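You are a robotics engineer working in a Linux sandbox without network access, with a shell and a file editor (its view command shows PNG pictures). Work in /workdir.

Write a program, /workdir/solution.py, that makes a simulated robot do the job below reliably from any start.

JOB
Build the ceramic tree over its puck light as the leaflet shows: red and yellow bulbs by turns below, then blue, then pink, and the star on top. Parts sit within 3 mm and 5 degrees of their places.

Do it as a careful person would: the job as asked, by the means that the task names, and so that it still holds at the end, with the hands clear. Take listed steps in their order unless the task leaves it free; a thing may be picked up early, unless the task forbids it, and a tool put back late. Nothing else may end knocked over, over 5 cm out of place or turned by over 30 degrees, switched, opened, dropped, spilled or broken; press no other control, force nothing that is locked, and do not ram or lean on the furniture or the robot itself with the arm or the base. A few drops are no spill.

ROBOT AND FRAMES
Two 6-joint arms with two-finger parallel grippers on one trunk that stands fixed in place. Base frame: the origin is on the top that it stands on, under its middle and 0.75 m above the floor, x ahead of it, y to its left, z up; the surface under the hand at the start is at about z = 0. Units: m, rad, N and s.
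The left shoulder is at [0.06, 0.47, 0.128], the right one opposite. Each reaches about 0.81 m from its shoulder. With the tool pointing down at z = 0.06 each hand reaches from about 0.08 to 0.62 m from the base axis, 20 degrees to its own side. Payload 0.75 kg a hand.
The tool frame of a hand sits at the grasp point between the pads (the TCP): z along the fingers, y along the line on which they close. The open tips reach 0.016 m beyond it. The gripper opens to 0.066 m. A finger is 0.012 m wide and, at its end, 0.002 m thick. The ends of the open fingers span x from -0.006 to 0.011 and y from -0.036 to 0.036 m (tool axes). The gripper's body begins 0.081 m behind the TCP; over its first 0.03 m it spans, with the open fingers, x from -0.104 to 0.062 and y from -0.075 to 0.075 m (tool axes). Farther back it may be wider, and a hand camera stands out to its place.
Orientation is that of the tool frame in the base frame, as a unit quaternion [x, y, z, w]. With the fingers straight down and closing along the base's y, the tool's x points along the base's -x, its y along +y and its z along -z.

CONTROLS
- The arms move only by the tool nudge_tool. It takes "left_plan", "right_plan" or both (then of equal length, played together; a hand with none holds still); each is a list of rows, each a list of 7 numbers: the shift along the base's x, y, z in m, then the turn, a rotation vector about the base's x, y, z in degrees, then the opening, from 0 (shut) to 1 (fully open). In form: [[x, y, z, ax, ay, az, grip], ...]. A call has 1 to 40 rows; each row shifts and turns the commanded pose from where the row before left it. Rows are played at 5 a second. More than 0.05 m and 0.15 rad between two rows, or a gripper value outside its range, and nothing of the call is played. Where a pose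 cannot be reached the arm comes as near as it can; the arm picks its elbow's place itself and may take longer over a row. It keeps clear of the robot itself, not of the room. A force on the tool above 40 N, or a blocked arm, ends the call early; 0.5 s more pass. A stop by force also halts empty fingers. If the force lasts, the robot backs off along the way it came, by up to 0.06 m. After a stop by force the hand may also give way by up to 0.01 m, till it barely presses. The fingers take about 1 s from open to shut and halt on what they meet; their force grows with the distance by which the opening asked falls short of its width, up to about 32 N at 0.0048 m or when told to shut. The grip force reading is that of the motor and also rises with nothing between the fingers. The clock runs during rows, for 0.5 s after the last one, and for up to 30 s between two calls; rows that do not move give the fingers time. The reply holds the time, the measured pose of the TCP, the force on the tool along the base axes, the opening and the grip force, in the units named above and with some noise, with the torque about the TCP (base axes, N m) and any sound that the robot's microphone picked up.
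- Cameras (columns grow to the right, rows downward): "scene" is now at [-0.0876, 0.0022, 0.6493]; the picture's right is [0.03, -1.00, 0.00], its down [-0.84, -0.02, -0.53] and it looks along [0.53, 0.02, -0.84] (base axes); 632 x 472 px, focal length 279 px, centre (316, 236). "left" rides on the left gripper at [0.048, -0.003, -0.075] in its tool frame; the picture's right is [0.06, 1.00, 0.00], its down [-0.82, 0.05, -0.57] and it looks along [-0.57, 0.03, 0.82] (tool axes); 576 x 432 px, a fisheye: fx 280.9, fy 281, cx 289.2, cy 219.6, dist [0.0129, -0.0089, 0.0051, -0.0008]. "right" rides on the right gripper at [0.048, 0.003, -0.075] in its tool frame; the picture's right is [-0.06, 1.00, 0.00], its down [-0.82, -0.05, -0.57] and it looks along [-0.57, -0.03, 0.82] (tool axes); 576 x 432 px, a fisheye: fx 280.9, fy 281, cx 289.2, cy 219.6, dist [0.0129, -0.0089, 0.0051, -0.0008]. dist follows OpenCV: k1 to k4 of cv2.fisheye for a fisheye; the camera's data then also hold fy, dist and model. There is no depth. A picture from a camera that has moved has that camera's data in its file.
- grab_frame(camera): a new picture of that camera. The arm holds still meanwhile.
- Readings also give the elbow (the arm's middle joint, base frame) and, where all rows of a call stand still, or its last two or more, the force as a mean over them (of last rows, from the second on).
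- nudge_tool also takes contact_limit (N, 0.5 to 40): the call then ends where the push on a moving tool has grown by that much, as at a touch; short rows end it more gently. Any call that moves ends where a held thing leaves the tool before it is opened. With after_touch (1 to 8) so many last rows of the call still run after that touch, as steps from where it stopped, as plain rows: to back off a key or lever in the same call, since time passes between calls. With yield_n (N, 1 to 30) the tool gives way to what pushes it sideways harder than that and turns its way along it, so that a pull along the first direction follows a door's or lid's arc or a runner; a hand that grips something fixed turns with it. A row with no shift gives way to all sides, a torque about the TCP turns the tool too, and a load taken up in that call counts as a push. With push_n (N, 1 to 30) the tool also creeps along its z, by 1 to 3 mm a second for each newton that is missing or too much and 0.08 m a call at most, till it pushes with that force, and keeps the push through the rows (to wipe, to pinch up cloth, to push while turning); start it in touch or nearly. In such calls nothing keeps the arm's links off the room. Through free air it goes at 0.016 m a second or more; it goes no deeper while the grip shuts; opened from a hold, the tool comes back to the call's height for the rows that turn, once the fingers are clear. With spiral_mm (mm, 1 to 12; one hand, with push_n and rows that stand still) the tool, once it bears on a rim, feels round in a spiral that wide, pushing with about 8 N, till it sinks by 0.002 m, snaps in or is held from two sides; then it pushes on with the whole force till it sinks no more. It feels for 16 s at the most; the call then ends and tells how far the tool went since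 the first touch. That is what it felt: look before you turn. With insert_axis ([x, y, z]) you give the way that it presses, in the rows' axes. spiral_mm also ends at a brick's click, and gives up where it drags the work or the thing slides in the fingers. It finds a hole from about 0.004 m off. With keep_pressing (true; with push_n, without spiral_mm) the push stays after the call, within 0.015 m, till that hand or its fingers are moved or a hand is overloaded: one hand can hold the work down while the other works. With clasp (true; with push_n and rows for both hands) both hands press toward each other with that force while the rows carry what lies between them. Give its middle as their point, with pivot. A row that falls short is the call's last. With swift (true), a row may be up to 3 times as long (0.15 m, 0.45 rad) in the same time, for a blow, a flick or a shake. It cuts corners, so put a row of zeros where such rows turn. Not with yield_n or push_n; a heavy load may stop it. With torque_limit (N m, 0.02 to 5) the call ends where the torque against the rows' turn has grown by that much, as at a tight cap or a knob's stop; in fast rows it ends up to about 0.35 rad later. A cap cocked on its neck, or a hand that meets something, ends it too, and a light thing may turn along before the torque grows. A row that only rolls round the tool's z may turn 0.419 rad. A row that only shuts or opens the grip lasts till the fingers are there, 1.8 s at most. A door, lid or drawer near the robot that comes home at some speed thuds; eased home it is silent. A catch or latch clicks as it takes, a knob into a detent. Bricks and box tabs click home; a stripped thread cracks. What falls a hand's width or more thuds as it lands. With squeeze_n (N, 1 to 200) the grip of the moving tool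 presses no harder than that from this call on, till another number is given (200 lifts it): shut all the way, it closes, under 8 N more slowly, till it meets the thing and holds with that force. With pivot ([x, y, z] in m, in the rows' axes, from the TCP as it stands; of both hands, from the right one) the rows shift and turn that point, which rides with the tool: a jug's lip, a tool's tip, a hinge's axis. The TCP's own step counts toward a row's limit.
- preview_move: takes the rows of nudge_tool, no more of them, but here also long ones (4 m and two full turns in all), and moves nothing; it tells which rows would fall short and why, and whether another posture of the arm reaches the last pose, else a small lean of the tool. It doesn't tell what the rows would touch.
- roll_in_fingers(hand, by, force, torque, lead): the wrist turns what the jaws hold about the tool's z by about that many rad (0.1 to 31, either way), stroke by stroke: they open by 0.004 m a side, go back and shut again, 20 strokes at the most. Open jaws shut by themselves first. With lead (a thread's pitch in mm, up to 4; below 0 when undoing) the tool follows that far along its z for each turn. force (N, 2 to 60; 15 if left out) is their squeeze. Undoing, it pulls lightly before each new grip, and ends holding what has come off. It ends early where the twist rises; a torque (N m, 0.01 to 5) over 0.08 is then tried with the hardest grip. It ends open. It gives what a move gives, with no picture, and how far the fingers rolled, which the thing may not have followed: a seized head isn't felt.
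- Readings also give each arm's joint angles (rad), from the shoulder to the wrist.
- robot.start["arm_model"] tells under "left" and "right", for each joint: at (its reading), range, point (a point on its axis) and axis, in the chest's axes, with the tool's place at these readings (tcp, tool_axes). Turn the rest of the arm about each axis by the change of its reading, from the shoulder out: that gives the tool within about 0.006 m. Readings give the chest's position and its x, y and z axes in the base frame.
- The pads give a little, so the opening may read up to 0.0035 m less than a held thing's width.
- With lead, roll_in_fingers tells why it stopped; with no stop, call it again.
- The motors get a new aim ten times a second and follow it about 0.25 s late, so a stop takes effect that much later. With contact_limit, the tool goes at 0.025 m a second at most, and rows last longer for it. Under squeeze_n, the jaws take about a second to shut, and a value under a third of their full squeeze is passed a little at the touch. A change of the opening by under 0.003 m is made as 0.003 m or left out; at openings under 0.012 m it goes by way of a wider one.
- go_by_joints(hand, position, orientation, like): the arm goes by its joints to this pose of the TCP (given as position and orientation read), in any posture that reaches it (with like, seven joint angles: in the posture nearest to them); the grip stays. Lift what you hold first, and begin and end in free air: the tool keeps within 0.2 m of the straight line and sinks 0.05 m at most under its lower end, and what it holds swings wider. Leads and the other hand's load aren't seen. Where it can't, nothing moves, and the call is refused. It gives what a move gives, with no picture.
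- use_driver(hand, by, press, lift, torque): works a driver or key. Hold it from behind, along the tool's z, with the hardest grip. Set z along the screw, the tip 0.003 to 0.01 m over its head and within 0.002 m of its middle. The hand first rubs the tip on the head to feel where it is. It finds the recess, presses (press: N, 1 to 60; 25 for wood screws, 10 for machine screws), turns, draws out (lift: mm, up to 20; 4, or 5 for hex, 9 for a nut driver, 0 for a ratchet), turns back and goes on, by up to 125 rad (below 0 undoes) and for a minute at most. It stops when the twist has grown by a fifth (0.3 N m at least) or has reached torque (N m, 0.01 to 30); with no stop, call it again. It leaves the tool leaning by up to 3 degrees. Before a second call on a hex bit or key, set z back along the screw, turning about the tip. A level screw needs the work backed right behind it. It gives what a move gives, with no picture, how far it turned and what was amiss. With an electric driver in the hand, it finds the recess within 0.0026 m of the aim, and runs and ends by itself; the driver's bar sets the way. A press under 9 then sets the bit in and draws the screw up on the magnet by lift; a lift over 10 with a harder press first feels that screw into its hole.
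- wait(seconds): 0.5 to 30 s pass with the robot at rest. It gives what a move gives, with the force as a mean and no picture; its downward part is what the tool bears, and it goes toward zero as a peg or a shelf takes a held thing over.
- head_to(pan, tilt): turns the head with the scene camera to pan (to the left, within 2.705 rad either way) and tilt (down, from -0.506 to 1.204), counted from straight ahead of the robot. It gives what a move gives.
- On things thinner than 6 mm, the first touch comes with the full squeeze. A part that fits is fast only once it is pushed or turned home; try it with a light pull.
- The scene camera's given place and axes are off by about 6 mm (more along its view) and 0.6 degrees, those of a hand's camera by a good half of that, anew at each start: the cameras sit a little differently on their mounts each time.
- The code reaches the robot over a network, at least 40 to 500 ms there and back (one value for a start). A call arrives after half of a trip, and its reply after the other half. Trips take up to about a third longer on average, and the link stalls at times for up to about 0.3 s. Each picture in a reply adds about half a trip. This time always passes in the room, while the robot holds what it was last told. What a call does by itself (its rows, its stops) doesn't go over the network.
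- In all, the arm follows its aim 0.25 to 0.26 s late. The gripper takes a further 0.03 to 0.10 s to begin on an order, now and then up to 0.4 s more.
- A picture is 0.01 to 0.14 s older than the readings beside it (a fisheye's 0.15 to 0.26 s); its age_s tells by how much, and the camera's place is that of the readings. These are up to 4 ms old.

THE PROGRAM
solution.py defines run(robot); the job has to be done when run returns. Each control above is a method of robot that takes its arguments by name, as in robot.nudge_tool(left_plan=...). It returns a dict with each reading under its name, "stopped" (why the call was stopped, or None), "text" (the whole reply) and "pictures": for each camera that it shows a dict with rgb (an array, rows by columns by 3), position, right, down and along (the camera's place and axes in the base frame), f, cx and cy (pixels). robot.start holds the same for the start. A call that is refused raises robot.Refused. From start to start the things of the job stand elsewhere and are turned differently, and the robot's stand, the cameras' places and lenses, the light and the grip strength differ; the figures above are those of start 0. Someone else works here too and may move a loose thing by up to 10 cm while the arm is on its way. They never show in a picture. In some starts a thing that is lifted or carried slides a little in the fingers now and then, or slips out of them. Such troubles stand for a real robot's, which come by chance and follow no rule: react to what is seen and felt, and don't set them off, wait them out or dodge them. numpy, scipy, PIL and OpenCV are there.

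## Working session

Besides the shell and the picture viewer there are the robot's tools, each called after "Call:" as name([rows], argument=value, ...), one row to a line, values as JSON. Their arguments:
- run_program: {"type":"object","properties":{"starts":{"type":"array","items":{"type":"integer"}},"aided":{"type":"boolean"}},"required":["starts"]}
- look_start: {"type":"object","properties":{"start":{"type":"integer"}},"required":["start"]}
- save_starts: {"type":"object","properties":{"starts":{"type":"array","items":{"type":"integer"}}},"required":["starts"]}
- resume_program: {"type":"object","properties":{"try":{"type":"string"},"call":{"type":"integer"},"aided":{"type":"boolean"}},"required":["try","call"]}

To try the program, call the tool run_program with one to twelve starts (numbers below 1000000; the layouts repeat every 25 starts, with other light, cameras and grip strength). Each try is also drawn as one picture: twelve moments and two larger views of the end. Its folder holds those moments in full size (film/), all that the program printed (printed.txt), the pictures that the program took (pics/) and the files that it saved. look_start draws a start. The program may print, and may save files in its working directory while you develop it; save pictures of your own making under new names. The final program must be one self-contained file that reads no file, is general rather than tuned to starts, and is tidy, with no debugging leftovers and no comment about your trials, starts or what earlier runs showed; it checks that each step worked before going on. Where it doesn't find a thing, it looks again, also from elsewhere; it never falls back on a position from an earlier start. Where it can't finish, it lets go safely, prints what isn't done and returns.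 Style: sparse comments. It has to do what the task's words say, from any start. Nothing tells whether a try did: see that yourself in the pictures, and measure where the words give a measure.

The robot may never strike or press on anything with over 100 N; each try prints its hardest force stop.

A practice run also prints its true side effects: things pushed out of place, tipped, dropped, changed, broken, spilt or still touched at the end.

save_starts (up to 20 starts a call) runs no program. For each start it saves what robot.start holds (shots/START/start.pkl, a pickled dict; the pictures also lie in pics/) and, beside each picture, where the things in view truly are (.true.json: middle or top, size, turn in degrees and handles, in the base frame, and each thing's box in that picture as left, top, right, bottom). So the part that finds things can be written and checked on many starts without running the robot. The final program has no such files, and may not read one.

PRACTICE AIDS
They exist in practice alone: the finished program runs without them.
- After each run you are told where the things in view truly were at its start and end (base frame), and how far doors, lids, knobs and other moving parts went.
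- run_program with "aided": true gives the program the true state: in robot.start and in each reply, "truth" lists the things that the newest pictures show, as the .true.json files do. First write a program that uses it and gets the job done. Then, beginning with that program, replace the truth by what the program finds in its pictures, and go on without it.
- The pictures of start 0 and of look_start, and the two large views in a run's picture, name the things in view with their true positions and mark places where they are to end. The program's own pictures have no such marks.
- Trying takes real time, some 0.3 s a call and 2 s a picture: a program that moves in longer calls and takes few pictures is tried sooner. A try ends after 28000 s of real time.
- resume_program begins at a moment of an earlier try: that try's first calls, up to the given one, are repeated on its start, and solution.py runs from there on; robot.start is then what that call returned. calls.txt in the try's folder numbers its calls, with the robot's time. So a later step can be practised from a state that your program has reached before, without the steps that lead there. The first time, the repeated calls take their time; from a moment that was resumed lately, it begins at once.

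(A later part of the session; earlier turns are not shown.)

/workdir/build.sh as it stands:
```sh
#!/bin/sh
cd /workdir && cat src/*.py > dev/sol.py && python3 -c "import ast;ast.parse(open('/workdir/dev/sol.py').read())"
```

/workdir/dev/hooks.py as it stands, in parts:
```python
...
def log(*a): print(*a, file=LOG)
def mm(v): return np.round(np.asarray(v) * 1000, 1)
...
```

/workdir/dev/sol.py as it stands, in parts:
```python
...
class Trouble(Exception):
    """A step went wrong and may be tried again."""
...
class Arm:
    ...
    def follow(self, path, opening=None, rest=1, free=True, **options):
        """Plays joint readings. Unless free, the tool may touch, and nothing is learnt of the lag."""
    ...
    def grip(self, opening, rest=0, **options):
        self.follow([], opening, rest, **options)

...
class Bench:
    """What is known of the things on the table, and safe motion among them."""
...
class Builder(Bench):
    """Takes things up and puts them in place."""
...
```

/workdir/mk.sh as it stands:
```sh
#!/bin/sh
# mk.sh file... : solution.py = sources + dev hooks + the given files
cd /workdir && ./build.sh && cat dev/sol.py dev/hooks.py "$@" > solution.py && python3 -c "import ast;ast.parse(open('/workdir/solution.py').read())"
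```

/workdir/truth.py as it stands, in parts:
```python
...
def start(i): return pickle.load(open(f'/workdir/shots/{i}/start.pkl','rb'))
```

```bash
cd /workdir; cat src/h_job.py
```

```text
# ---------------------------------------------------------------- picking and placing

RISE = 0.035


class Builder(Bench):
    """Takes things up and puts them in place."""

    def places(self, thing, goal, held):
        """The tool's poses that put a held thing at its goal."""
        return [goal @ upright((0, 0, 0), a) @ inv(held) for a in np.arange(0, 2 * np.pi - 0.01, thing.symmetry)]

    def best_place(self, arm, thing, goal, held, room):
        points = hand_points(thing.span(inv(held)) + 0.010)
        rated = [(self.rate(arm, T, points, room, RISE), T) for T in self.places(thing, goal, held)]
        return next((t for t in sorted(rated, key=lambda t: t[0]) if t[0] < np.inf and arm.reaches(t[1])), (np.inf, None))

    def plan(self, thing, goal, grasps=None):
        """The cheapest way to take a thing so that it can be put at a goal: cost, arm and grasp."""
        room, best = self.room(thing), (np.inf, None, None)
        slack = 0.003 * UP * thing.lying
        arms = [arm for arm in self.arms_for(thing.place) if norm(thing.place - arm.chain.shoulder) < 0.8]
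        for arm in arms:
            # The robot judges its clearance from itself with the fingers as they are.
            if arm.near(thing.place) and arm.opening > thing.width + PLAY + 0.01:
                arm.grip(thing.width + PLAY)
        for cost, poses in grasps or thing.grasps():
            for arm in arms:
                if cost >= best[0]:
                    return best
                points, placing = hand_points(thing.span(poses[0]) + PLAY), {}
                for picking, k in sorted((self.rate(arm, shifted(thing.T @ T, slack), points, room, RISE), k) for k, T in enumerate(poses)):
                    if cost + picking >= best[0]:
                        break
                    alike = k % round(thing.symmetry / (2 * np.pi) * len(thing.spins))
                    if alike not in placing:
                        placing[alike] = self.best_place(arm, thing, goal, inv(poses[k]), room)[0]
                    if cost + picking + placing[alike] < best[0] and arm.reaches(thing.T @ poses[k]):
                        best = cost + picking + placing[alike], arm, poses[k]
        return best

    def settle(self, arm, T, tolerance, point=PAD, tries=4):
        """Corrects the tool's pose until a point of it is within a level and a vertical distance of where it should be."""
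        for _ in range(tries):
            miss = apply(T, point) - apply(arm.T, point)
            if norm(miss[:2]) < tolerance[0] * MM and abs(miss[2]) < tolerance[1] * MM:
                return
            try:
                arm.move(T, stride=0.008)
            except OutOfReach:
                if norm(miss) > 0.005:
                    raise

    def approach(self, thing, goal, grasps):
        """Brings a hand over a thing, until a look from there confirms the plan. Gives arm and grasp."""
        for _ in range(4):
            _, arm, grasp = self.plan(thing, goal, grasps)
            if arm is None:
                break
            planned, opening = thing.T, thing.span(grasp) + PLAY
            self.travel(arm, arm.raised(planned @ grasp, RISE), opening)
            view = arm.look()
            if not self.sight(view, thing):
                raise Trouble('the %s is not where it was' % thing.name)
            self.watch(view)
            self.note_bulbs(view, thing)
            T = thing.T @ grasp
            roomy = self.room(thing).clearance(apply(shifted(T, 0.003 * UP * thing.lying), hand_points(opening))) > -0.002
            if norm(difference(thing.T, planned) * [1, 1, 1, 0.02, 0.02, 0.02]) < 0.004 and roomy and arm.reaches(T):
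                return arm, grasp
        raise OutOfReach('no grasp of the %s lets it be put in place' % thing.name)

    def close_on(self, arm, thing, grasp):
        T = thing.T @ grasp
        self.settle(arm, arm.raised(T, 0.026), (2, 5))
        arm.move(arm.raised(T, 0.004), stride=0.008)
        self.settle(arm, T, (1, 2), tries=3)
        arm.grip(0, squeeze_n=thing.squeeze)

    def pick(self, thing, goal, grasps=None):
        """Takes a thing up and tells with which arm."""
        arm, grasp = self.approach(thing, goal, grasps)
        self.close_on(arm, thing, grasp)
        if abs(arm.width - thing.span(grasp)) > 0.004:
            thing.sure = False
            self.let_go(arm)
            raise Trouble('the %s was not caught' % thing.name)
        held, thing.where = inv(arm.T) @ thing.T, 'hand'
        if thing.lying:
            # The fingers have turned it parallel to themselves.
            k = np.abs(held[1, :3]).argmax()
            turn = rot(np.cross(held[:3, k], [0, np.sign(held[1, k]), 0]))
            held = frame(PAD, turn) @ shifted(held, -PAD)
        arm.hold(thing, shifted(held, [0, -apply(held, apply(grasp, PAD)[2] * UP)[1], 0]))
        arm.move(arm.raised(thing.T @ grasp, 0.012), stride=0.005, free=False, rest=0)
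        arm.move(arm.raised(thing.T @ grasp, RISE), stride=0.012)
        return arm

    def let_go(self, arm):
        heavy = arm.thing is not None and arm.thing.sag
        arm.hold(None)
        if heavy:
            arm.move(arm.T, free=False, rest=0)
        arm.grip(arm.width + 0.012, rest=1)
        arm.move(arm.raised(arm.T, 0.012), arm.raised(arm.T, RISE), stride=0.008)

    def measure_held(self, view):
        """Measures how the thing sits in the fingers."""
        arm, thing = view.arm, view.arm.thing
        T, axes = view.tool @ arm.held, view.tool[:3, :3]
        lever = T[:3, 3] - apply(view.tool, PAD)
        if isinstance(thing, Tier):
            guess, which, uv = match_holes(view, thing.sockets, T, 0.015, 12 * DEG, 0.006)
            freedom = np.vstack([freedoms((1.5, 0.5, 1.5), (0.7, 3, 0), axes, lever), freedoms((0, 0, 0), (0, 0, 3))])
            T = fit_points(view, thing.sockets[which], uv, T, freedom)[0] if len(which) else None
        elif thing is self.puck:
            T = measure_puck(view, T, 0.006, freedoms((2, 0.6, 1), (0, 0, 0), axes), axes[:, 2])
        else:
            T = measure_shaded(view, thing, T)
        if T is not None:
            arm.held = inv(view.tool) @ T
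        return T is not None

    def vantage(self, arm, T, ring):
        """The nearest pose to T from which the camera sees a ring of points past the fingers and their load."""
        view, room = View(self.robot.start['pictures'][arm.side]), self.room()
        solids = [apply(arm.held, part) for part in arm.thing.parts] + finger_points(arm.width)
        away, points = -unit(T[:3, 0] * [1, 1, 0]), np.vstack([hand_points(arm.width), arm.load])
        for aside, rise in sorted(np.mgrid[0:49:3, 0:31:10].reshape(2, -1).T * MM, key=sum):
            pose = shifted(T, aside * away + rise * UP)
            view.T = pose @ arm.mount
            if sample(stencil(view, pose, solids, view.rgb.shape[:2]), view.project(ring)).any():
                continue
            if room.clearance(apply(pose, points)) > 0.004 and arm.joints_for(pose, 0.04) is not None:
                return pose
        return T

    def hover(self, arm, goal, margin):
        """Holds the thing over its goal, with a socket in view by a margin. Gives its pose relative to the goal."""
        thing, room = arm.thing, self.room()
        for lean in thing.leans:
            cost, T = self.best_place(arm, thing, goal, nudged(arm.held, np.array([0, 0, 0, 0, lean * DEG, 0])), room)
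            if cost < np.inf:
                break
        else:
            raise Trouble('the %s cannot be put in place as it is held' % thing.name)
        above = shifted(T, (thing.entry + 0.018) * UP)
        self.travel(arm, self.vantage(arm, above, goal[:3, 3] + lathe([(margin, 8)], 12)) if thing.socket else above)
        return inv(goal) @ T @ arm.held

    def find_seat(self, view, tier, k):
        """The place for a peg in a socket that is seen empty, or None."""
        self.note_turn(view, tier)
        miss = self.open_socket(view, tier, k, 0.0045)
        return None if miss is None else shifted(tier.seat(k), miss)

    def aim(self, arm, goal):
        """The tool's pose that puts the held thing in its place, as seen from just above."""
        socket = arm.thing.socket
        for margin in (7, 8, 10, 12, 14):
            goal = socket[0].seat(socket[1]) if socket else goal
            held, spin = arm.held, self.hover(arm, goal, margin)
            view = arm.look()
            self.measure_held(view)
            seen = self.find_seat(view, *socket) if socket else goal
            slide = norm(difference(arm.held, held) * [1, 1, 1, 0.05, 0.05, 0.05])
            if seen is not None and slide < 0.0035 and norm(difference(seen, goal)[:3]) < 0.005:
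                return seen @ spin @ inv(arm.held)
        raise Trouble('the place of the %s is not seen' % arm.thing.name)

    def sink(self, arm, T):
        """Lowers the hand against the joints' friction, but not against an obstacle. Tells whether it got down."""
        lower, bearing = T, arm.force[2]
        for _ in range(3):
            arm.move(lower, stride=0.003, free=False)
            high = arm.place[2] - T[2, 3]
            if high < 0.0035 or arm.force[2] - min(bearing, 0) > 7:
                break
            lower = shifted(lower, -min(high, 0.005) * UP)
        return high < 0.35 * arm.thing.entry

    def insert(self, arm, T):
        """Feeds a peg into its socket in steps too short to tip the tier. Tells whether it is far enough in to drop home."""
        tip, extra = arm.held[:3, 3], 0.0
        for height in (0.008, 0.0045, 0.0015):
            for _ in range(4):
                arm.move(shifted(T, (height - extra) * UP), stride=0.003, free=False)
                *aside, high = apply(arm.T, tip) - apply(T, tip)
                if high < 0.0033:
                    return True
                if high < height + 0.0018 and (norm(aside) < 0.0015 or high < 0.006):
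                    break
                if arm.force[2] > 3.5:
                    return False
                extra += np.clip(high - height, 0, 0.003) * (arm.force[2] < 1.5)
            else:
                return False
        return False

    def lower(self, arm, goal, error):
        """Lowers the held thing into its place, aimed off by a possible error. Tells whether it went in."""
        T = self.aim(arm, goal)
        T = shifted(T, tool_pose((0, 0, 0), yaw_of(T @ np.diag([-1, 1, -1, 1])))[:3, :2] @ error)
        above = shifted(T, (arm.thing.entry + 0.003) * UP)
        arm.move(shifted(above, max(arm.place[2] - above[2, 3] - 0.008, 0.007) * UP), shifted(above, 0.002 * UP), stride=0.008)
        self.settle(arm, above, (0.8, 3.5), arm.held[:3, 3])
        if self.insert(arm, T) if arm.thing.socket else self.sink(arm, T):
            return True
        arm.move(shifted(above, 0.005 * UP), stride=0.008, free=False)
        return False

    def install(self, thing, goal, socket=None):
        """Carries a thing to its place and lets go. Gives a picture of it there."""
        arm = self.pick(thing, goal)
        thing.socket = socket
        if isinstance(thing, Tier):
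            self.measure_held(arm.look())
        for error in np.array([[0, 0], [0, 0], [0, 0], [1.8, 0], [-1.8, 0], [0, 1.8], [0, -1.8], [3.4, 0], [-3.4, 0]]) * MM:
            if self.lower(arm, goal, error):
                thing.put(socket[0].seat(socket[1]) if socket else goal, bool(socket), 'tree')
                self.let_go(arm)
                return arm.look()
        raise Trouble('the %s does not go into its place' % thing.name)

    def twist(self, tier, angle):
        """Turns a tier on its seat."""
        goal = tier.T @ upright((0, 0, 0), angle)
        _, arm, grasp = self.plan(tier, goal)
        if arm is None:
            raise OutOfReach('the %s cannot be turned' % tier.name)
        self.travel(arm, shifted(tier.T @ grasp, RISE * UP), tier.width + PLAY)
        self.close_on(arm, tier, grasp)
        arm.move(goal @ grasp, free=False)
        self.turn(tier, angle)
        self.let_go(arm)

    def free_places(self, arm, radius):
        """Places on the table with room round them, the best first."""
        room, ring = self.room(), np.vstack([circle(radius, 0.004, 12), [0.004 * UP]])
        places = np.mgrid[0.05:0.5:0.025, -0.5:0.5:0.025, 0:1].reshape(3, -1).T
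        places = places[(np.abs(norm(places - arm.chain.shoulder) - 0.38) < 0.13) & (norm(places) > 0.19)]
        gaps = np.array([room.clearance(p + ring, 20) for p in places])
        order = np.argsort(0.1 * norm(places - arm.place) - np.minimum(gaps, 0.05))
        return places[order][gaps[order] > 0.01]

    def set_down(self, arm, goal):
        thing = arm.thing
        cost, T = self.best_place(arm, thing, shifted(goal, 0.003 * UP), arm.held, self.room())
        if cost < np.inf:
            self.travel(arm, shifted(T, RISE * UP))
            arm.move(shifted(T, -0.003 * UP), stride=0.005, free=False)
            thing.put(goal)
            self.let_go(arm)
        return cost < np.inf

    def landing(self, thing, T):
        """Where to look first for a thing that was lost at the pose T."""
        tops = [BASE_SEAT] + [tier.place[2] + tier.shoulder for tier in self.tiers if tier.where == 'tree']
        on_tree = not isinstance(thing, Bulb) and norm((T[:3, 3] - self.base.place)[:2]) < 0.03
        return upright([T[0, 3], T[1, 3], max(tops) * on_tree], yaw_of(T))

    def recover(self):
        """Leaves both hands empty and clear after a mishap."""
        for arm in (self.left, self.right):
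            thing = arm.thing
            if thing is not None:
                arm.grip(0)
                if arm.width < thing.width - 0.004:
                    thing.put(self.landing(thing, arm.T @ arm.held))
                    arm.hold(None)
                    arm.grip(PLAY)
            if self.room().clearance(apply(arm.T, np.vstack([hand_points(arm.width), arm.load]))) < 0.01:
                arm.move(self.lifted(arm, arm.T, arm.place[2] + RISE), stride=0.01, free=False)
            if arm.thing is not None:
                for place in self.free_places(arm, norm(thing.points[:, :2]).max())[:40]:
                    # The star is let go aslant, so that it comes to lie on its face.
                    slant = frame(R=rot([0, 25 * DEG * (thing is self.star), 0]))
                    poses = [upright(place, a) @ slant for a in np.arange(0, thing.symmetry, 2 * SPIN)]
                    if isinstance(thing, Ornament):
                        poses += [thing.laid(place, arm.azimuth(place) + a) for a in (np.pi, 0)]
                    if any(self.set_down(arm, T) for T in poses):
                        break
```

```bash
cd /workdir; cat src/i_tree.py
```

```text
# ---------------------------------------------------------------- the job

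CROWN = 0.135


class Job(Builder):
    """The steps of the job. Each tells whether it is done, and may be tried again."""
    retrying = False

    # ---- getting ready

    def overview(self):
        """Finds the rough places of the parts whose places are not known."""
        views = self.wide_views()
        while any(thing.T is None for thing in self.parts):
            view = next(views, None)
            if view is None:
                raise GiveUp('not found: ' + ', '.join(thing.name for thing in self.parts if thing.T is None))
            first = view.dist is None and not self.things
            self.spot(view)
            if first:
                self.cards = spot_cards(view, classes(view))
                self.landmarks = [(thing, thing.place) for thing in (self.base, self.rack) if thing.T is not None]

    def calibrate_cameras(self):
        for arm in (self.left, self.right):
            picture = self.robot.start['pictures'][arm.side]
            for _ in range(3):
                found = locate_camera(picture, arm.nominal_mount, arm.width)
                if found:
                    self.calibration.add_prior(arm.index[6:], *found)
                    break
                self.travel(arm, tool_pose(arm.place * [0.8, 0.8, 1], 0.0))
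                picture = self.robot.grab_frame(camera=arm.side)['pictures'][arm.side]
        return True

    def study(self, arm, thing, height, distance, wanted, sides):
        """Looks at a part from several sides. Tells whether it was seen."""
        seen = 0
        for turn, pitch in sides:
            if self.sight(self.look_at(arm, apply(thing.T, height * UP), distance, turn, pitch), thing):
                seen += 1
            else:
                self.find(thing)
            if seen == wanted:
                break
        return seen > 0

    def calibrate(self, arm):
        tier = min(self.tiers, key=lambda t: norm(t.place - arm.chain.shoulder) - 2 * t.radius)
        sides = (0, 0), (70, 10), (-70, 10), (0, 30), (40, 0), (-40, 20), (110, 0), (-110, 0)
        return self.study(arm, tier, 0.035, 0.09 + 0.6 * tier.radius, 4, sides)

    def measure_base(self, arm):
        return self.study(arm, self.base, COLLAR_TOP[0, 2], 0.07, 2, ((0, 10), (60, 20), (-60, 20), (0, 30), (100, 0)))

    def survey_rack(self):
        arm = self.arms_for(self.rack.place)[0]
        views = [self.look_at(arm, apply(self.rack.T, [0, along, RACK_TOP]), 0.12, turn)
                 for turn, along in ((0, 0), (80, -0.04), (-80, 0.04))]
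        self.rack.put(measure_rack(views, self.rack.T))
        if sum(self.note_holes(view, self.rack, least=3) for view in views) < 2:
            self.rack.put(None)
            return False
        for view in views:
            view.refresh()
            if not self.star.sure:
                self.note_star(view)
        for bulb in self.loose(self.star.colour):
            if not self.star.sure and self.rack.covers(bulb.place, 0.02):
                self.note_star(self.look_at(arm, bulb.middle, 0.08, -30, 20))
        for view in views:
            self.note_bulbs(view)
        return True

    def survey_bulbs(self):
        colours = [colour for tier in self.tiers for colour in tier.colours]
        for colour in HUES:
            self.find_bulbs(colour, colours.count(colour))
        return True

    # ---- things that lie on their sides

    def handy(self, thing, T):
        """Whether the right hand can take a thing up at a slant if it lies so."""
        grasp = thing.grasps()[0][1][0]
        tool = shifted(T, 0.003 * UP) @ grasp
        cost = self.rate(self.right, tool, hand_points(thing.span(grasp) + PLAY), self.room(thing), RISE)
        return cost < 1.5 and self.right.reaches(T @ grasp)

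    def spare_places(self):
        return [p for p in self.free_places(self.right, 0.03) if norm(p - self.base.place) > CROWN + 0.02][:90:3]

    def lay_elsewhere(self, thing):
        for place in self.spare_places():
            for turn in (0, 30, -30, 60, -60, 90, -90):
                T = thing.laid(place, self.right.azimuth(place) + np.pi + turn * DEG)
                raised = shifted(T, 0.003 * UP)
                if self.handy(thing, T) and self.plan(thing, raised, thing.flat_grasps())[1]:
                    self.set_down(self.pick(thing, raised, thing.flat_grasps()), T)
                    return
        raise Trouble('the %s cannot be taken where it lies' % thing.name)

    def stand_elsewhere(self, bulb):
        """Stands a bulb on the open table, where it can be gripped anew."""
        for place in self.spare_places()[:4]:
            raised = frame(place + 0.003 * UP)
            if self.plan(bulb, raised)[1]:
                arm = self.pick(bulb, raised)
                self.measure_held(arm.look())
                self.set_down(arm, frame(place))
                return
        raise Trouble('the %s cannot be taken where it is' % bulb.name)

    def clear_site(self):
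        """Moves away lying bulbs that the large tier would overhang."""
        while True:
            self.inspect_bulbs()
            near = [bulb for bulb in self.bulbs if bulb.where == 'table' and norm(bulb.middle - self.base.place) < CROWN]
            if not any(bulb.lying for bulb in near):
                return True
            self.lay_elsewhere(next(bulb for bulb in near if bulb.lying))

    # ---- the puck and the tiers

    def fit_puck(self):
        if self.retrying:
            self.find(self.base)
        if not self.puck.sure:
            self.find(self.puck)
        goal = upright(self.base.place + BASE_SEAT * UP)
        if not self.sight(self.install(self.puck, goal), self.puck):
            self.find(self.puck)
        done = norm(self.puck.place - goal[:3, 3]) < 0.003
        self.base.where = self.puck.where = 'tree' if done else 'table'
        return done

    def tier_goal(self, tier):
        """As in the leaflet's view from above, a red, a blue and a pink socket lie straight behind the tree's axis."""
        k = self.tiers.index(tier)
        if k == 0:
            return frame(self.base.place + BASE_SEAT * UP)
        below = self.tiers[k - 1]
        return upright(apply(below.T, below.shoulder * UP), wrap(yaw_of(below.T), below.symmetry) / 2)

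    def askew(self, tier):
        return wrap(yaw_of(tier.T) - yaw_of(self.tier_goal(tier)), tier.symmetry)

    def fit_tier(self, tier):
        if tier.where != 'tree':
            self.find(tier)
            if self.retrying and tier is self.tiers[0] and tier.place[2] < 0.01:
                self.inspect(self.base)
            self.sight(self.install(tier, self.tier_goal(tier)), tier)
        seen = 0
        for turn in (0, 70, -70, 35, -35):
            seen += self.sight(self.look_at(self.right, tier.middle, 0.08 + 0.6 * tier.radius, turn, 10), tier)
            if seen == 3:
                break
        miss = norm(tier.place - self.tier_goal(tier)[:3, 3])
        if tier.sure and miss < 0.003 and max(tilt_of(tier.T), abs(self.askew(tier))) < 3 * DEG:
            return True
        tier.where = 'table'
        return False

    # ---- the bulbs and the star

    def empty(self, tier):
        taken = [thing.socket[1] for thing in self.fitted(tier)]
        return [k for k in range(len(tier.colours)) if tier.where == 'tree' and k not in taken]

    def seated(self, view, thing):
        """True if a bulb or the star is seen in its socket, False if the socket is seen empty, else None."""
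        if self.open_socket(view, *thing.socket, 0.002) is not None:
            return False
        quality, T = measure_coloured(view, thing, thing.T, 0.003, freedoms((2, 2, 0), (0, 0, 5 * (thing is self.star))))
        true = norm(difference(T, thing.T) * [1, 1, 1, 0, 0, 0.05]) < 0.003
        return True if true and quality > thing.least_quality - 0.05 else None

    def confirm(self, thing, view=None):
        """Checks that a bulb or the star sits in its socket, from other sides while there is doubt."""
        tier = thing.socket[0]
        looks = (self.look_at(self.right, thing.middle, 0.07, turn, 10) for turn in (0, 60, -60, 110, -110))
        for view in itertools.chain([view] if view else [], looks):
            self.note_turn(view, tier)
            verdict = self.seated(view, thing)
            if verdict is not None:
                break
        if not verdict:
            thing.put(self.landing(thing, shifted(thing.T, 0.04 * unit(thing.place - tier.place))))
        return bool(verdict)

    def turns_up(self, tier, k):
        """Whether a missing bulb has dropped into the socket k."""
        bulb = Bulb(tier.colours[k])
        bulb.socket = tier, k
        bulb.put(tier.seat(k), True, 'tree')
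        if self.confirm(bulb):
            self.bulbs.append(bulb)
        return bulb in self.bulbs

    def fit_ornament(self, thing, tier, socket):
        goal = tier.seat(socket)
        cost = self.plan(thing, goal)[0]
        if cost > 6 and thing.lying and not self.handy(thing, thing.T):
            self.lay_elsewhere(thing)
        elif cost > 12 and thing is not self.star:
            self.stand_elsewhere(thing)
        else:
            return self.confirm(thing, self.install(thing, goal, (tier, socket)))
        return False

    def fit_bulb(self, tier):
        """Awkward bulbs go first, into the sockets that suit them; the others fill the far sockets first."""
        colours = [tier.colours[k] for k in self.empty(tier)]
        if not colours:
            return True
        colour = max(sorted(colours), key=colours.count)
        goals = {k: tier.seat(k) for k in self.empty(tier) if tier.colours[k] == colour}
        self.inspect_bulbs()
        if len(self.loose(colour)) < len(goals) and any(self.turns_up(tier, k) for k in goals):
            return True
        self.find_bulbs(colour, len(goals))
        bulbs = sorted(self.loose(colour), key=lambda b: (not b.lying, norm(b.place - self.base.place)))
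        if not bulbs:
            raise GiveUp('a %s bulb was not found' % colour)
        for bulb in bulbs:
            if bulb.lying or self.right.near(bulb.place, -0.02):
                cost, socket = min((self.plan(bulb, goal)[0], k) for k, goal in goals.items())
                if bulb.lying or cost < np.inf:
                    return self.fit_ornament(bulb, tier, socket)
        socket = max(goals, key=lambda k: norm(goals[k][:3, 3] - self.right.chain.shoulder))
        return self.fit_ornament(min(bulbs, key=lambda bulb: max(self.plan(bulb, goals[socket])[0], 3)), tier, socket)

    def fit_bulbs(self):
        """Fills all sockets of the tree as far as it is built, and looks it over."""
        for tier in self.tiers:
            while self.empty(tier):
                self.attempt(partial(self.fit_bulb, tier))
        built = [tier for tier in self.tiers if tier.where == 'tree']
        for turn in (40, -40):
            view = self.look_at(self.right, built[-1].middle, 0.13, turn, 20)
            for tier in built:
                self.note_turn(view, tier)
                if not all([self.seated(view, thing) is not False or self.confirm(thing) for thing in self.fitted(tier)]):
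                    return False
        askew = self.askew(built[-1])
        if self.star.where != 'tree' and abs(askew) > 2.8 * DEG:
            self.twist(built[-1], -askew)
            return False
        return True

    def fit_star(self):
        if self.star.where != 'tree':
            if not self.star.sure:
                self.find(self.star)
            if not self.fit_ornament(self.star, self.tiers[-1], 3):
                return False
        return self.fit_bulbs()

    # ---- the whole

    def steps(self):
        looks = [self.calibrate_cameras]
        for arm in (self.left, self.right):
            looks += [partial(self.calibrate, arm), partial(self.measure_base, arm)]
        steps = [(None, step) for step in looks + [self.survey_rack, self.survey_bulbs, self.clear_site]]
        steps.append((self.puck.name, self.fit_puck))
        for tier in self.tiers:
            steps += [(tier.name, partial(self.fit_tier, tier)), ('bulbs of the ' + tier.name, self.fit_bulbs)]
        return steps + [(self.star.name, self.fit_star)]

    def attempt(self, step):
        for tried in range(8):
            self.retrying = tried > 0
            try:
                if self.retrying:
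                    self.recover()
                self.overview()
                if step():
                    return
            except (Trouble, self.robot.Refused) as trouble:
                print('Trouble: %s.' % trouble)
        raise GiveUp('a step failed again and again')


def run(robot):
    job = Job(robot)
    steps = job.steps()
    try:
        while steps:
            job.attempt(steps[0][1])
            steps.pop(0)
        print('The tree is built.')
    except GiveUp as reason:
        print('Gave up: %s. Not done: %s.' % (reason, ', '.join(name for name, _ in steps if name)))
    finally:
        for action in (job.recover, partial(job.park, job.right), partial(job.park, job.left)):
            with suppress(Trouble):
                action()
```

```bash
cd /workdir; grep -H -i "trouble\|gave up" runs/0{2,3}*/printed.txt | sed 's/printed.txt://' | cut -c1-220 | tail -60; cat dev/hooks.py
```

```text
runs/020_start21/clear_site 95.1 Trouble: the puck light has been moved.
runs/020_start21/fit_bulb 376.7 Trouble: no grasp of the yellow bulb lets it be put in place.
runs/020_start21/fit_bulb 376.7 Trouble: no grasp of the yellow bulb lets it be put in place.
runs/020_start21/fit_bulb 376.7 Trouble: no grasp of the yellow bulb lets it be put in place.
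runs/020_start21/fit_bulb 376.7 Trouble: no grasp of the yellow bulb lets it be put in place.
runs/020_start21/fit_bulb 376.7 Trouble: no grasp of the yellow bulb lets it be put in place.
runs/020_start21/fit_bulb 376.7 Trouble: no grasp of the yellow bulb lets it be put in place.
runs/020_start21/fit_bulb 376.7 Trouble: no grasp of the yellow bulb lets it be put in place.
runs/020_start21/fit_bulb 376.7 Trouble: no grasp of the yellow bulb lets it be put in place.
runs/020_start21/Gave up: a step failed again and again. Not done: bulbs of the large tier, medium tier, bulbs of the medium tier, small tier, bulbs of the small tier, star.
runs/020_start22/fit_bulb 580.1 Trouble: no grasp of the blue bulb lets it be put in place.
runs/020_start22/fit_bulb 580.1 Trouble: no grasp of the blue bulb lets it be put in place.
runs/020_start22/fit_bulb 580.1 Trouble: no grasp of the blue bulb lets it be put in place.
runs/020_start22/fit_bulb 580.1 Trouble: no grasp of the blue bulb lets it be put in place.
runs/020_start22/fit_bulb 580.1 Trouble: no grasp of the blue bulb lets it be put in place.
runs/020_start22/fit_bulb 580.1 Trouble: no grasp of the blue bulb lets it be put in place.
runs/020_start22/fit_bulb 580.1 Trouble: no grasp of the blue bulb lets it be put in place.
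runs/020_start22/fit_bulb 580.1 Trouble: no grasp of the blue bulb lets it be put in place.
runs/020_start22/Gave up: a step failed again and again. Not done: bulbs of the medium tier, small tier, bulbs of the small tier, star.
runs/020_start3/fit_puck 108.5 Trouble: the right arm was stopped: stopped in row 4 (right hand): the held thing left the tool; the commanded pose is now the measured one.
runs/020_start6/fit_bulb 773.6 Trouble: the pink bulb cannot be put in place as it is held.
runs/020_start9/fit_tier 403.2 Trouble: the left arm was stopped: stopped in row 4 (left hand): the held thing left the tool; the commanded pose is now the measured one.
runs/025_start21/clear_site 97.4 Trouble: the puck light has been moved.
runs/025_start4/Gave up: a red bulb was not found. Not done: bulbs of the medium tier, small tier, bulbs of the small tier, star.
runs/025_start6/fit_puck 89.4 Trouble: the puck light is not where it was.
runs/025_start6/fit_tier 159.2 Trouble: the left arm was stopped: stopped in row 5 (left hand): the held thing left the tool; the commanded pose is now the measured one.
runs/025_start6/fit_tier 175.5 Trouble: the left arm was stopped: stopped in row 5 (left hand): the held thing left the tool; the commanded pose is now the measured one.
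runs/025_start7/fit_bulb 296.2 Trouble: the yellow bulb is not where it was.
runs/026_start23/fit_tier 216.0 Trouble: the large tier cannot be put in place as it is held.
runs/026_start23/Trouble: the left arm was stopped: stopped in row 4 (left hand): the arm was blocked; the commanded pose is now the measured one.
runs/026_start23/Trouble: the left arm was stopped: stopped in row 8 (left hand): the arm was blocked; the commanded pose is now the measured one.
runs/026_start23/fit_bulb 616.1 Trouble: the blue bulb cannot be taken where it lies.
runs/026_start23/fit_bulb 616.1 Trouble: the blue bulb cannot be taken where it lies.
runs/026_start23/fit_bulb 616.1 Trouble: the blue bulb cannot be taken where it lies.
runs/026_start23/fit_bulb 616.1 Trouble: the blue bulb cannot be taken where it lies.
runs/026_start23/fit_bulb 616.1 Trouble: the blue bulb cannot be taken where it lies.
runs/026_start23/fit_bulb 616.1 Trouble: the blue bulb cannot be taken where it lies.
runs/026_start23/fit_bulb 616.1 Trouble: the blue bulb cannot be taken where it lies.
runs/026_start23/fit_bulb 616.1 Trouble: the blue bulb cannot be taken where it lies.
runs/026_start23/Gave up: a step failed again and again. Not done: bulbs of the medium tier, small tier, bulbs of the small tier, star.
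runs/026_start4/fit_puck 94.2 Trouble: the large tier has been moved.
runs/035_start50/fit_tier 783.8 Trouble: the right arm was stopped: stopped in row 1 (right hand): the held thing left the tool; the commanded pose is now the measured one.
runs/035_start51/fit_tier 128.1 Trouble: the left arm was stopped: stopped in row 4 (left hand): the held thing left the tool; the commanded pose is now the measured one.
runs/035_start58/fit_tier 141.3 Trouble: the left arm was stopped: stopped in row 4 (left hand): the held thing left the tool; the commanded pose is now the measured one.
runs/035_start65/fit_tier 121.3 Trouble: the large tier is not where it was.
runs/035_start73/fit_bulb 399.6 Trouble: the yellow bulb is not where it was.


# ---- development hooks
import pickle, time, traceback, sys
np.set_printoptions(precision=1, suppress=True, linewidth=190)
VIEWS, MOVES, LOG = [], [], open('log.txt', 'w', buffering=1)
def log(*a): print(*a, file=LOG)
def mm(v): return np.round(np.asarray(v) * 1000, 1)
def md(d): return np.round(np.r_[d[:3] * 1000, np.degrees(d[3:])], 1)
_look, _follow = Arm.look, Arm.follow
def _logged(self):
    p0, t0 = self.place, self.reply['time']; v = _look(self); got = GOT[0]
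    VIEWS.append(dict(tag=sys._getframe(1).f_code.co_name + '/' + sys._getframe(2).f_code.co_name, rgb=cv2.imencode('.png', v.rgb)[1], focal=v.focal, centre=v.centre, dist=v.dist, T=v.T, tool=v.tool,
                      width=v.width, side=self.side, q=v.q, held=self.held, thing=self.thing and self.thing.name, time=self.reply['time'], truth=got.get('truth')))
    v.n = len(VIEWS) - 1; log(' view', v.n, VIEWS[-1]['tag'], self.side, self.reply['time'], 'dt %.1f' % (self.reply['time'] - t0), 'crept', mm(self.place - p0)); return v
def _followed(self, path, *a, **k):
    q0 = self.q.copy()
    try: _follow(self, path, *a, **k)
    finally:
        e = difference(self.chain.pose(self.q), self.chain.pose(path[-1])) if path else np.zeros(6)
        f = sys._getframe(2)
        MOVES.append(dict(side=self.side, q0=q0, path=path, aim=self.aim.copy(), q=self.q.copy(), free=k.get('free', True), thing=self.thing and self.thing.name, by=f.f_code.co_name, e=e, T=self.T, time=self.reply['time']))
        log('   move', f.f_code.co_name, self.side[0], mm(self.place), 'err', md(e), 'w %.1f' % (self.width * 1000), 'F', self.force, self.reply['time'], self.reply.get('sound') or '', self.reply['stopped'] or '')
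Arm.look, Arm.follow = _logged, _followed
def wrap_log(cls, name, show):
    f = getattr(cls, name)
    def g(self, *a, **k):
        pre = show(self, a, None, None); r = f(self, *a, **k); log(' ', name, show(self, a, r, pre)); return r
    setattr(cls, name, g)
def _pose(t): return None if t.T is None else md(difference(t.T, np.eye(4)))
wrap_log(Bench, 'note_holes', lambda s, a, r, p: (a[1].name, r, _pose(a[1]), np.degrees(a[0].arm.offsets)))
wrap_log(Bench, 'note_base', lambda s, a, r, p: (r, _pose(s.base)))
wrap_log(Bench, 'sight', lambda s, a, r, p: a[1].T if r is None else (a[1].name, r, _pose(a[1]), 'moved', md(difference(a[1].T, p))))
wrap_log(Builder, 'measure_held', lambda s, a, r, p: a[0].arm.held if r is None else (r, 'grip point', mm(apply(a[0].arm.held, a[0].arm.thing.grip_height * UP)), 'change', md(difference(a[0].arm.held, p))))
_find_seat, _turn = Builder.find_seat, Bench.turn
def find_seat(self, view, tier, k):
    r = _find_seat(self, view, tier, k); VIEWS[-1].update(seen=r, held2=view.arm.held, seat=tier.seat(k)); log('  find_seat', r is not None and mm(r[:3, 3] - tier.seat(k)[:3, 3])); return r
def turn(self, tier, angle):
    log('  TURNED', tier.name, round(np.degrees(angle), 1)); abs(angle) > 2.2 * DEG and print('turned', tier.name, round(np.degrees(angle), 1), self.right.reply['time']); _turn(self, tier, angle)
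Builder.find_seat, Bench.turn = find_seat, turn
wrap_log(Builder, 'plan', lambda s, a, r, p: r and (a[0].name, round(r[0], 2), r[1] and r[1].side, r[1] and round(180 - np.degrees(tilt_of(r[2])))))
GOT = [{}]
class Spy:
    def __init__(s, r): s.r = r
    def __getattr__(s, k): return getattr(s.r, k)
    def grab_frame(s, **k): GOT[0] = s.r.grab_frame(**k); return GOT[0]
def dump(extra=None):
    pickle.dump((VIEWS, dict(extra or {}, moves=MOVES)), open('views.pkl', 'wb'))
```

```bash
cd /workdir; cat > dev/drop.py <<'EOF'

# ---- fault injection: let things go by chance
import zlib
_run2 = run
def run(robot):
    global RNG, DROPS
    RNG = np.random.default_rng(zlib.crc32(np.array(robot.start['right_position']).tobytes()) + SEED)
    DROPS = {int(k): RNG.uniform(0, 1) for k in RNG.choice(14, 2, replace=False)}
    if RNG.uniform() < 0.5: DROPS['star'] = RNG.uniform(0, 1)
    print('drops', {k: round(v, 2) for k, v in DROPS.items()})
    _run2(robot)
SEED, COUNT = 1, [-1]
def slip(arm):
    print('DROP', arm.thing.name, mm(arm.place), arm.reply['time']); log('DROP', arm.thing.name)
    arm.grip(arm.width + 0.008, rest=1); arm.grip(0)
    raise Trouble('injected slip')
_pick, _travel = Builder.pick, Bench.travel
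def pick(self, thing, *a):
    arm = _pick(self, thing, *a); arm.fate = None
    if isinstance(thing, Ornament):
        COUNT[0] += thing is not self.star
        u = DROPS.pop('star' if thing is self.star else COUNT[0], None)
        if u is not None and u < 0.5: slip(arm)
        arm.fate = u
    return arm
def travel(self, arm, goal, opening=None):
    u = getattr(arm, 'fate', None)
    if u is None or arm.thing is None: return _travel(self, arm, goal, opening)
    arm.fate = None
    def cut(*poses, **k):
        del arm.move
        path = arm.path(poses); arm.follow(path[:max(1, int(len(path) * (2 * u - 1)))]); slip(arm)
    arm.move = cut
    _travel(self, arm, goal, opening)
Builder.pick, Bench.travel = pick, travel
EOF
./mk.sh dev/full.py dev/drop.py
```

```text
(no output)
```

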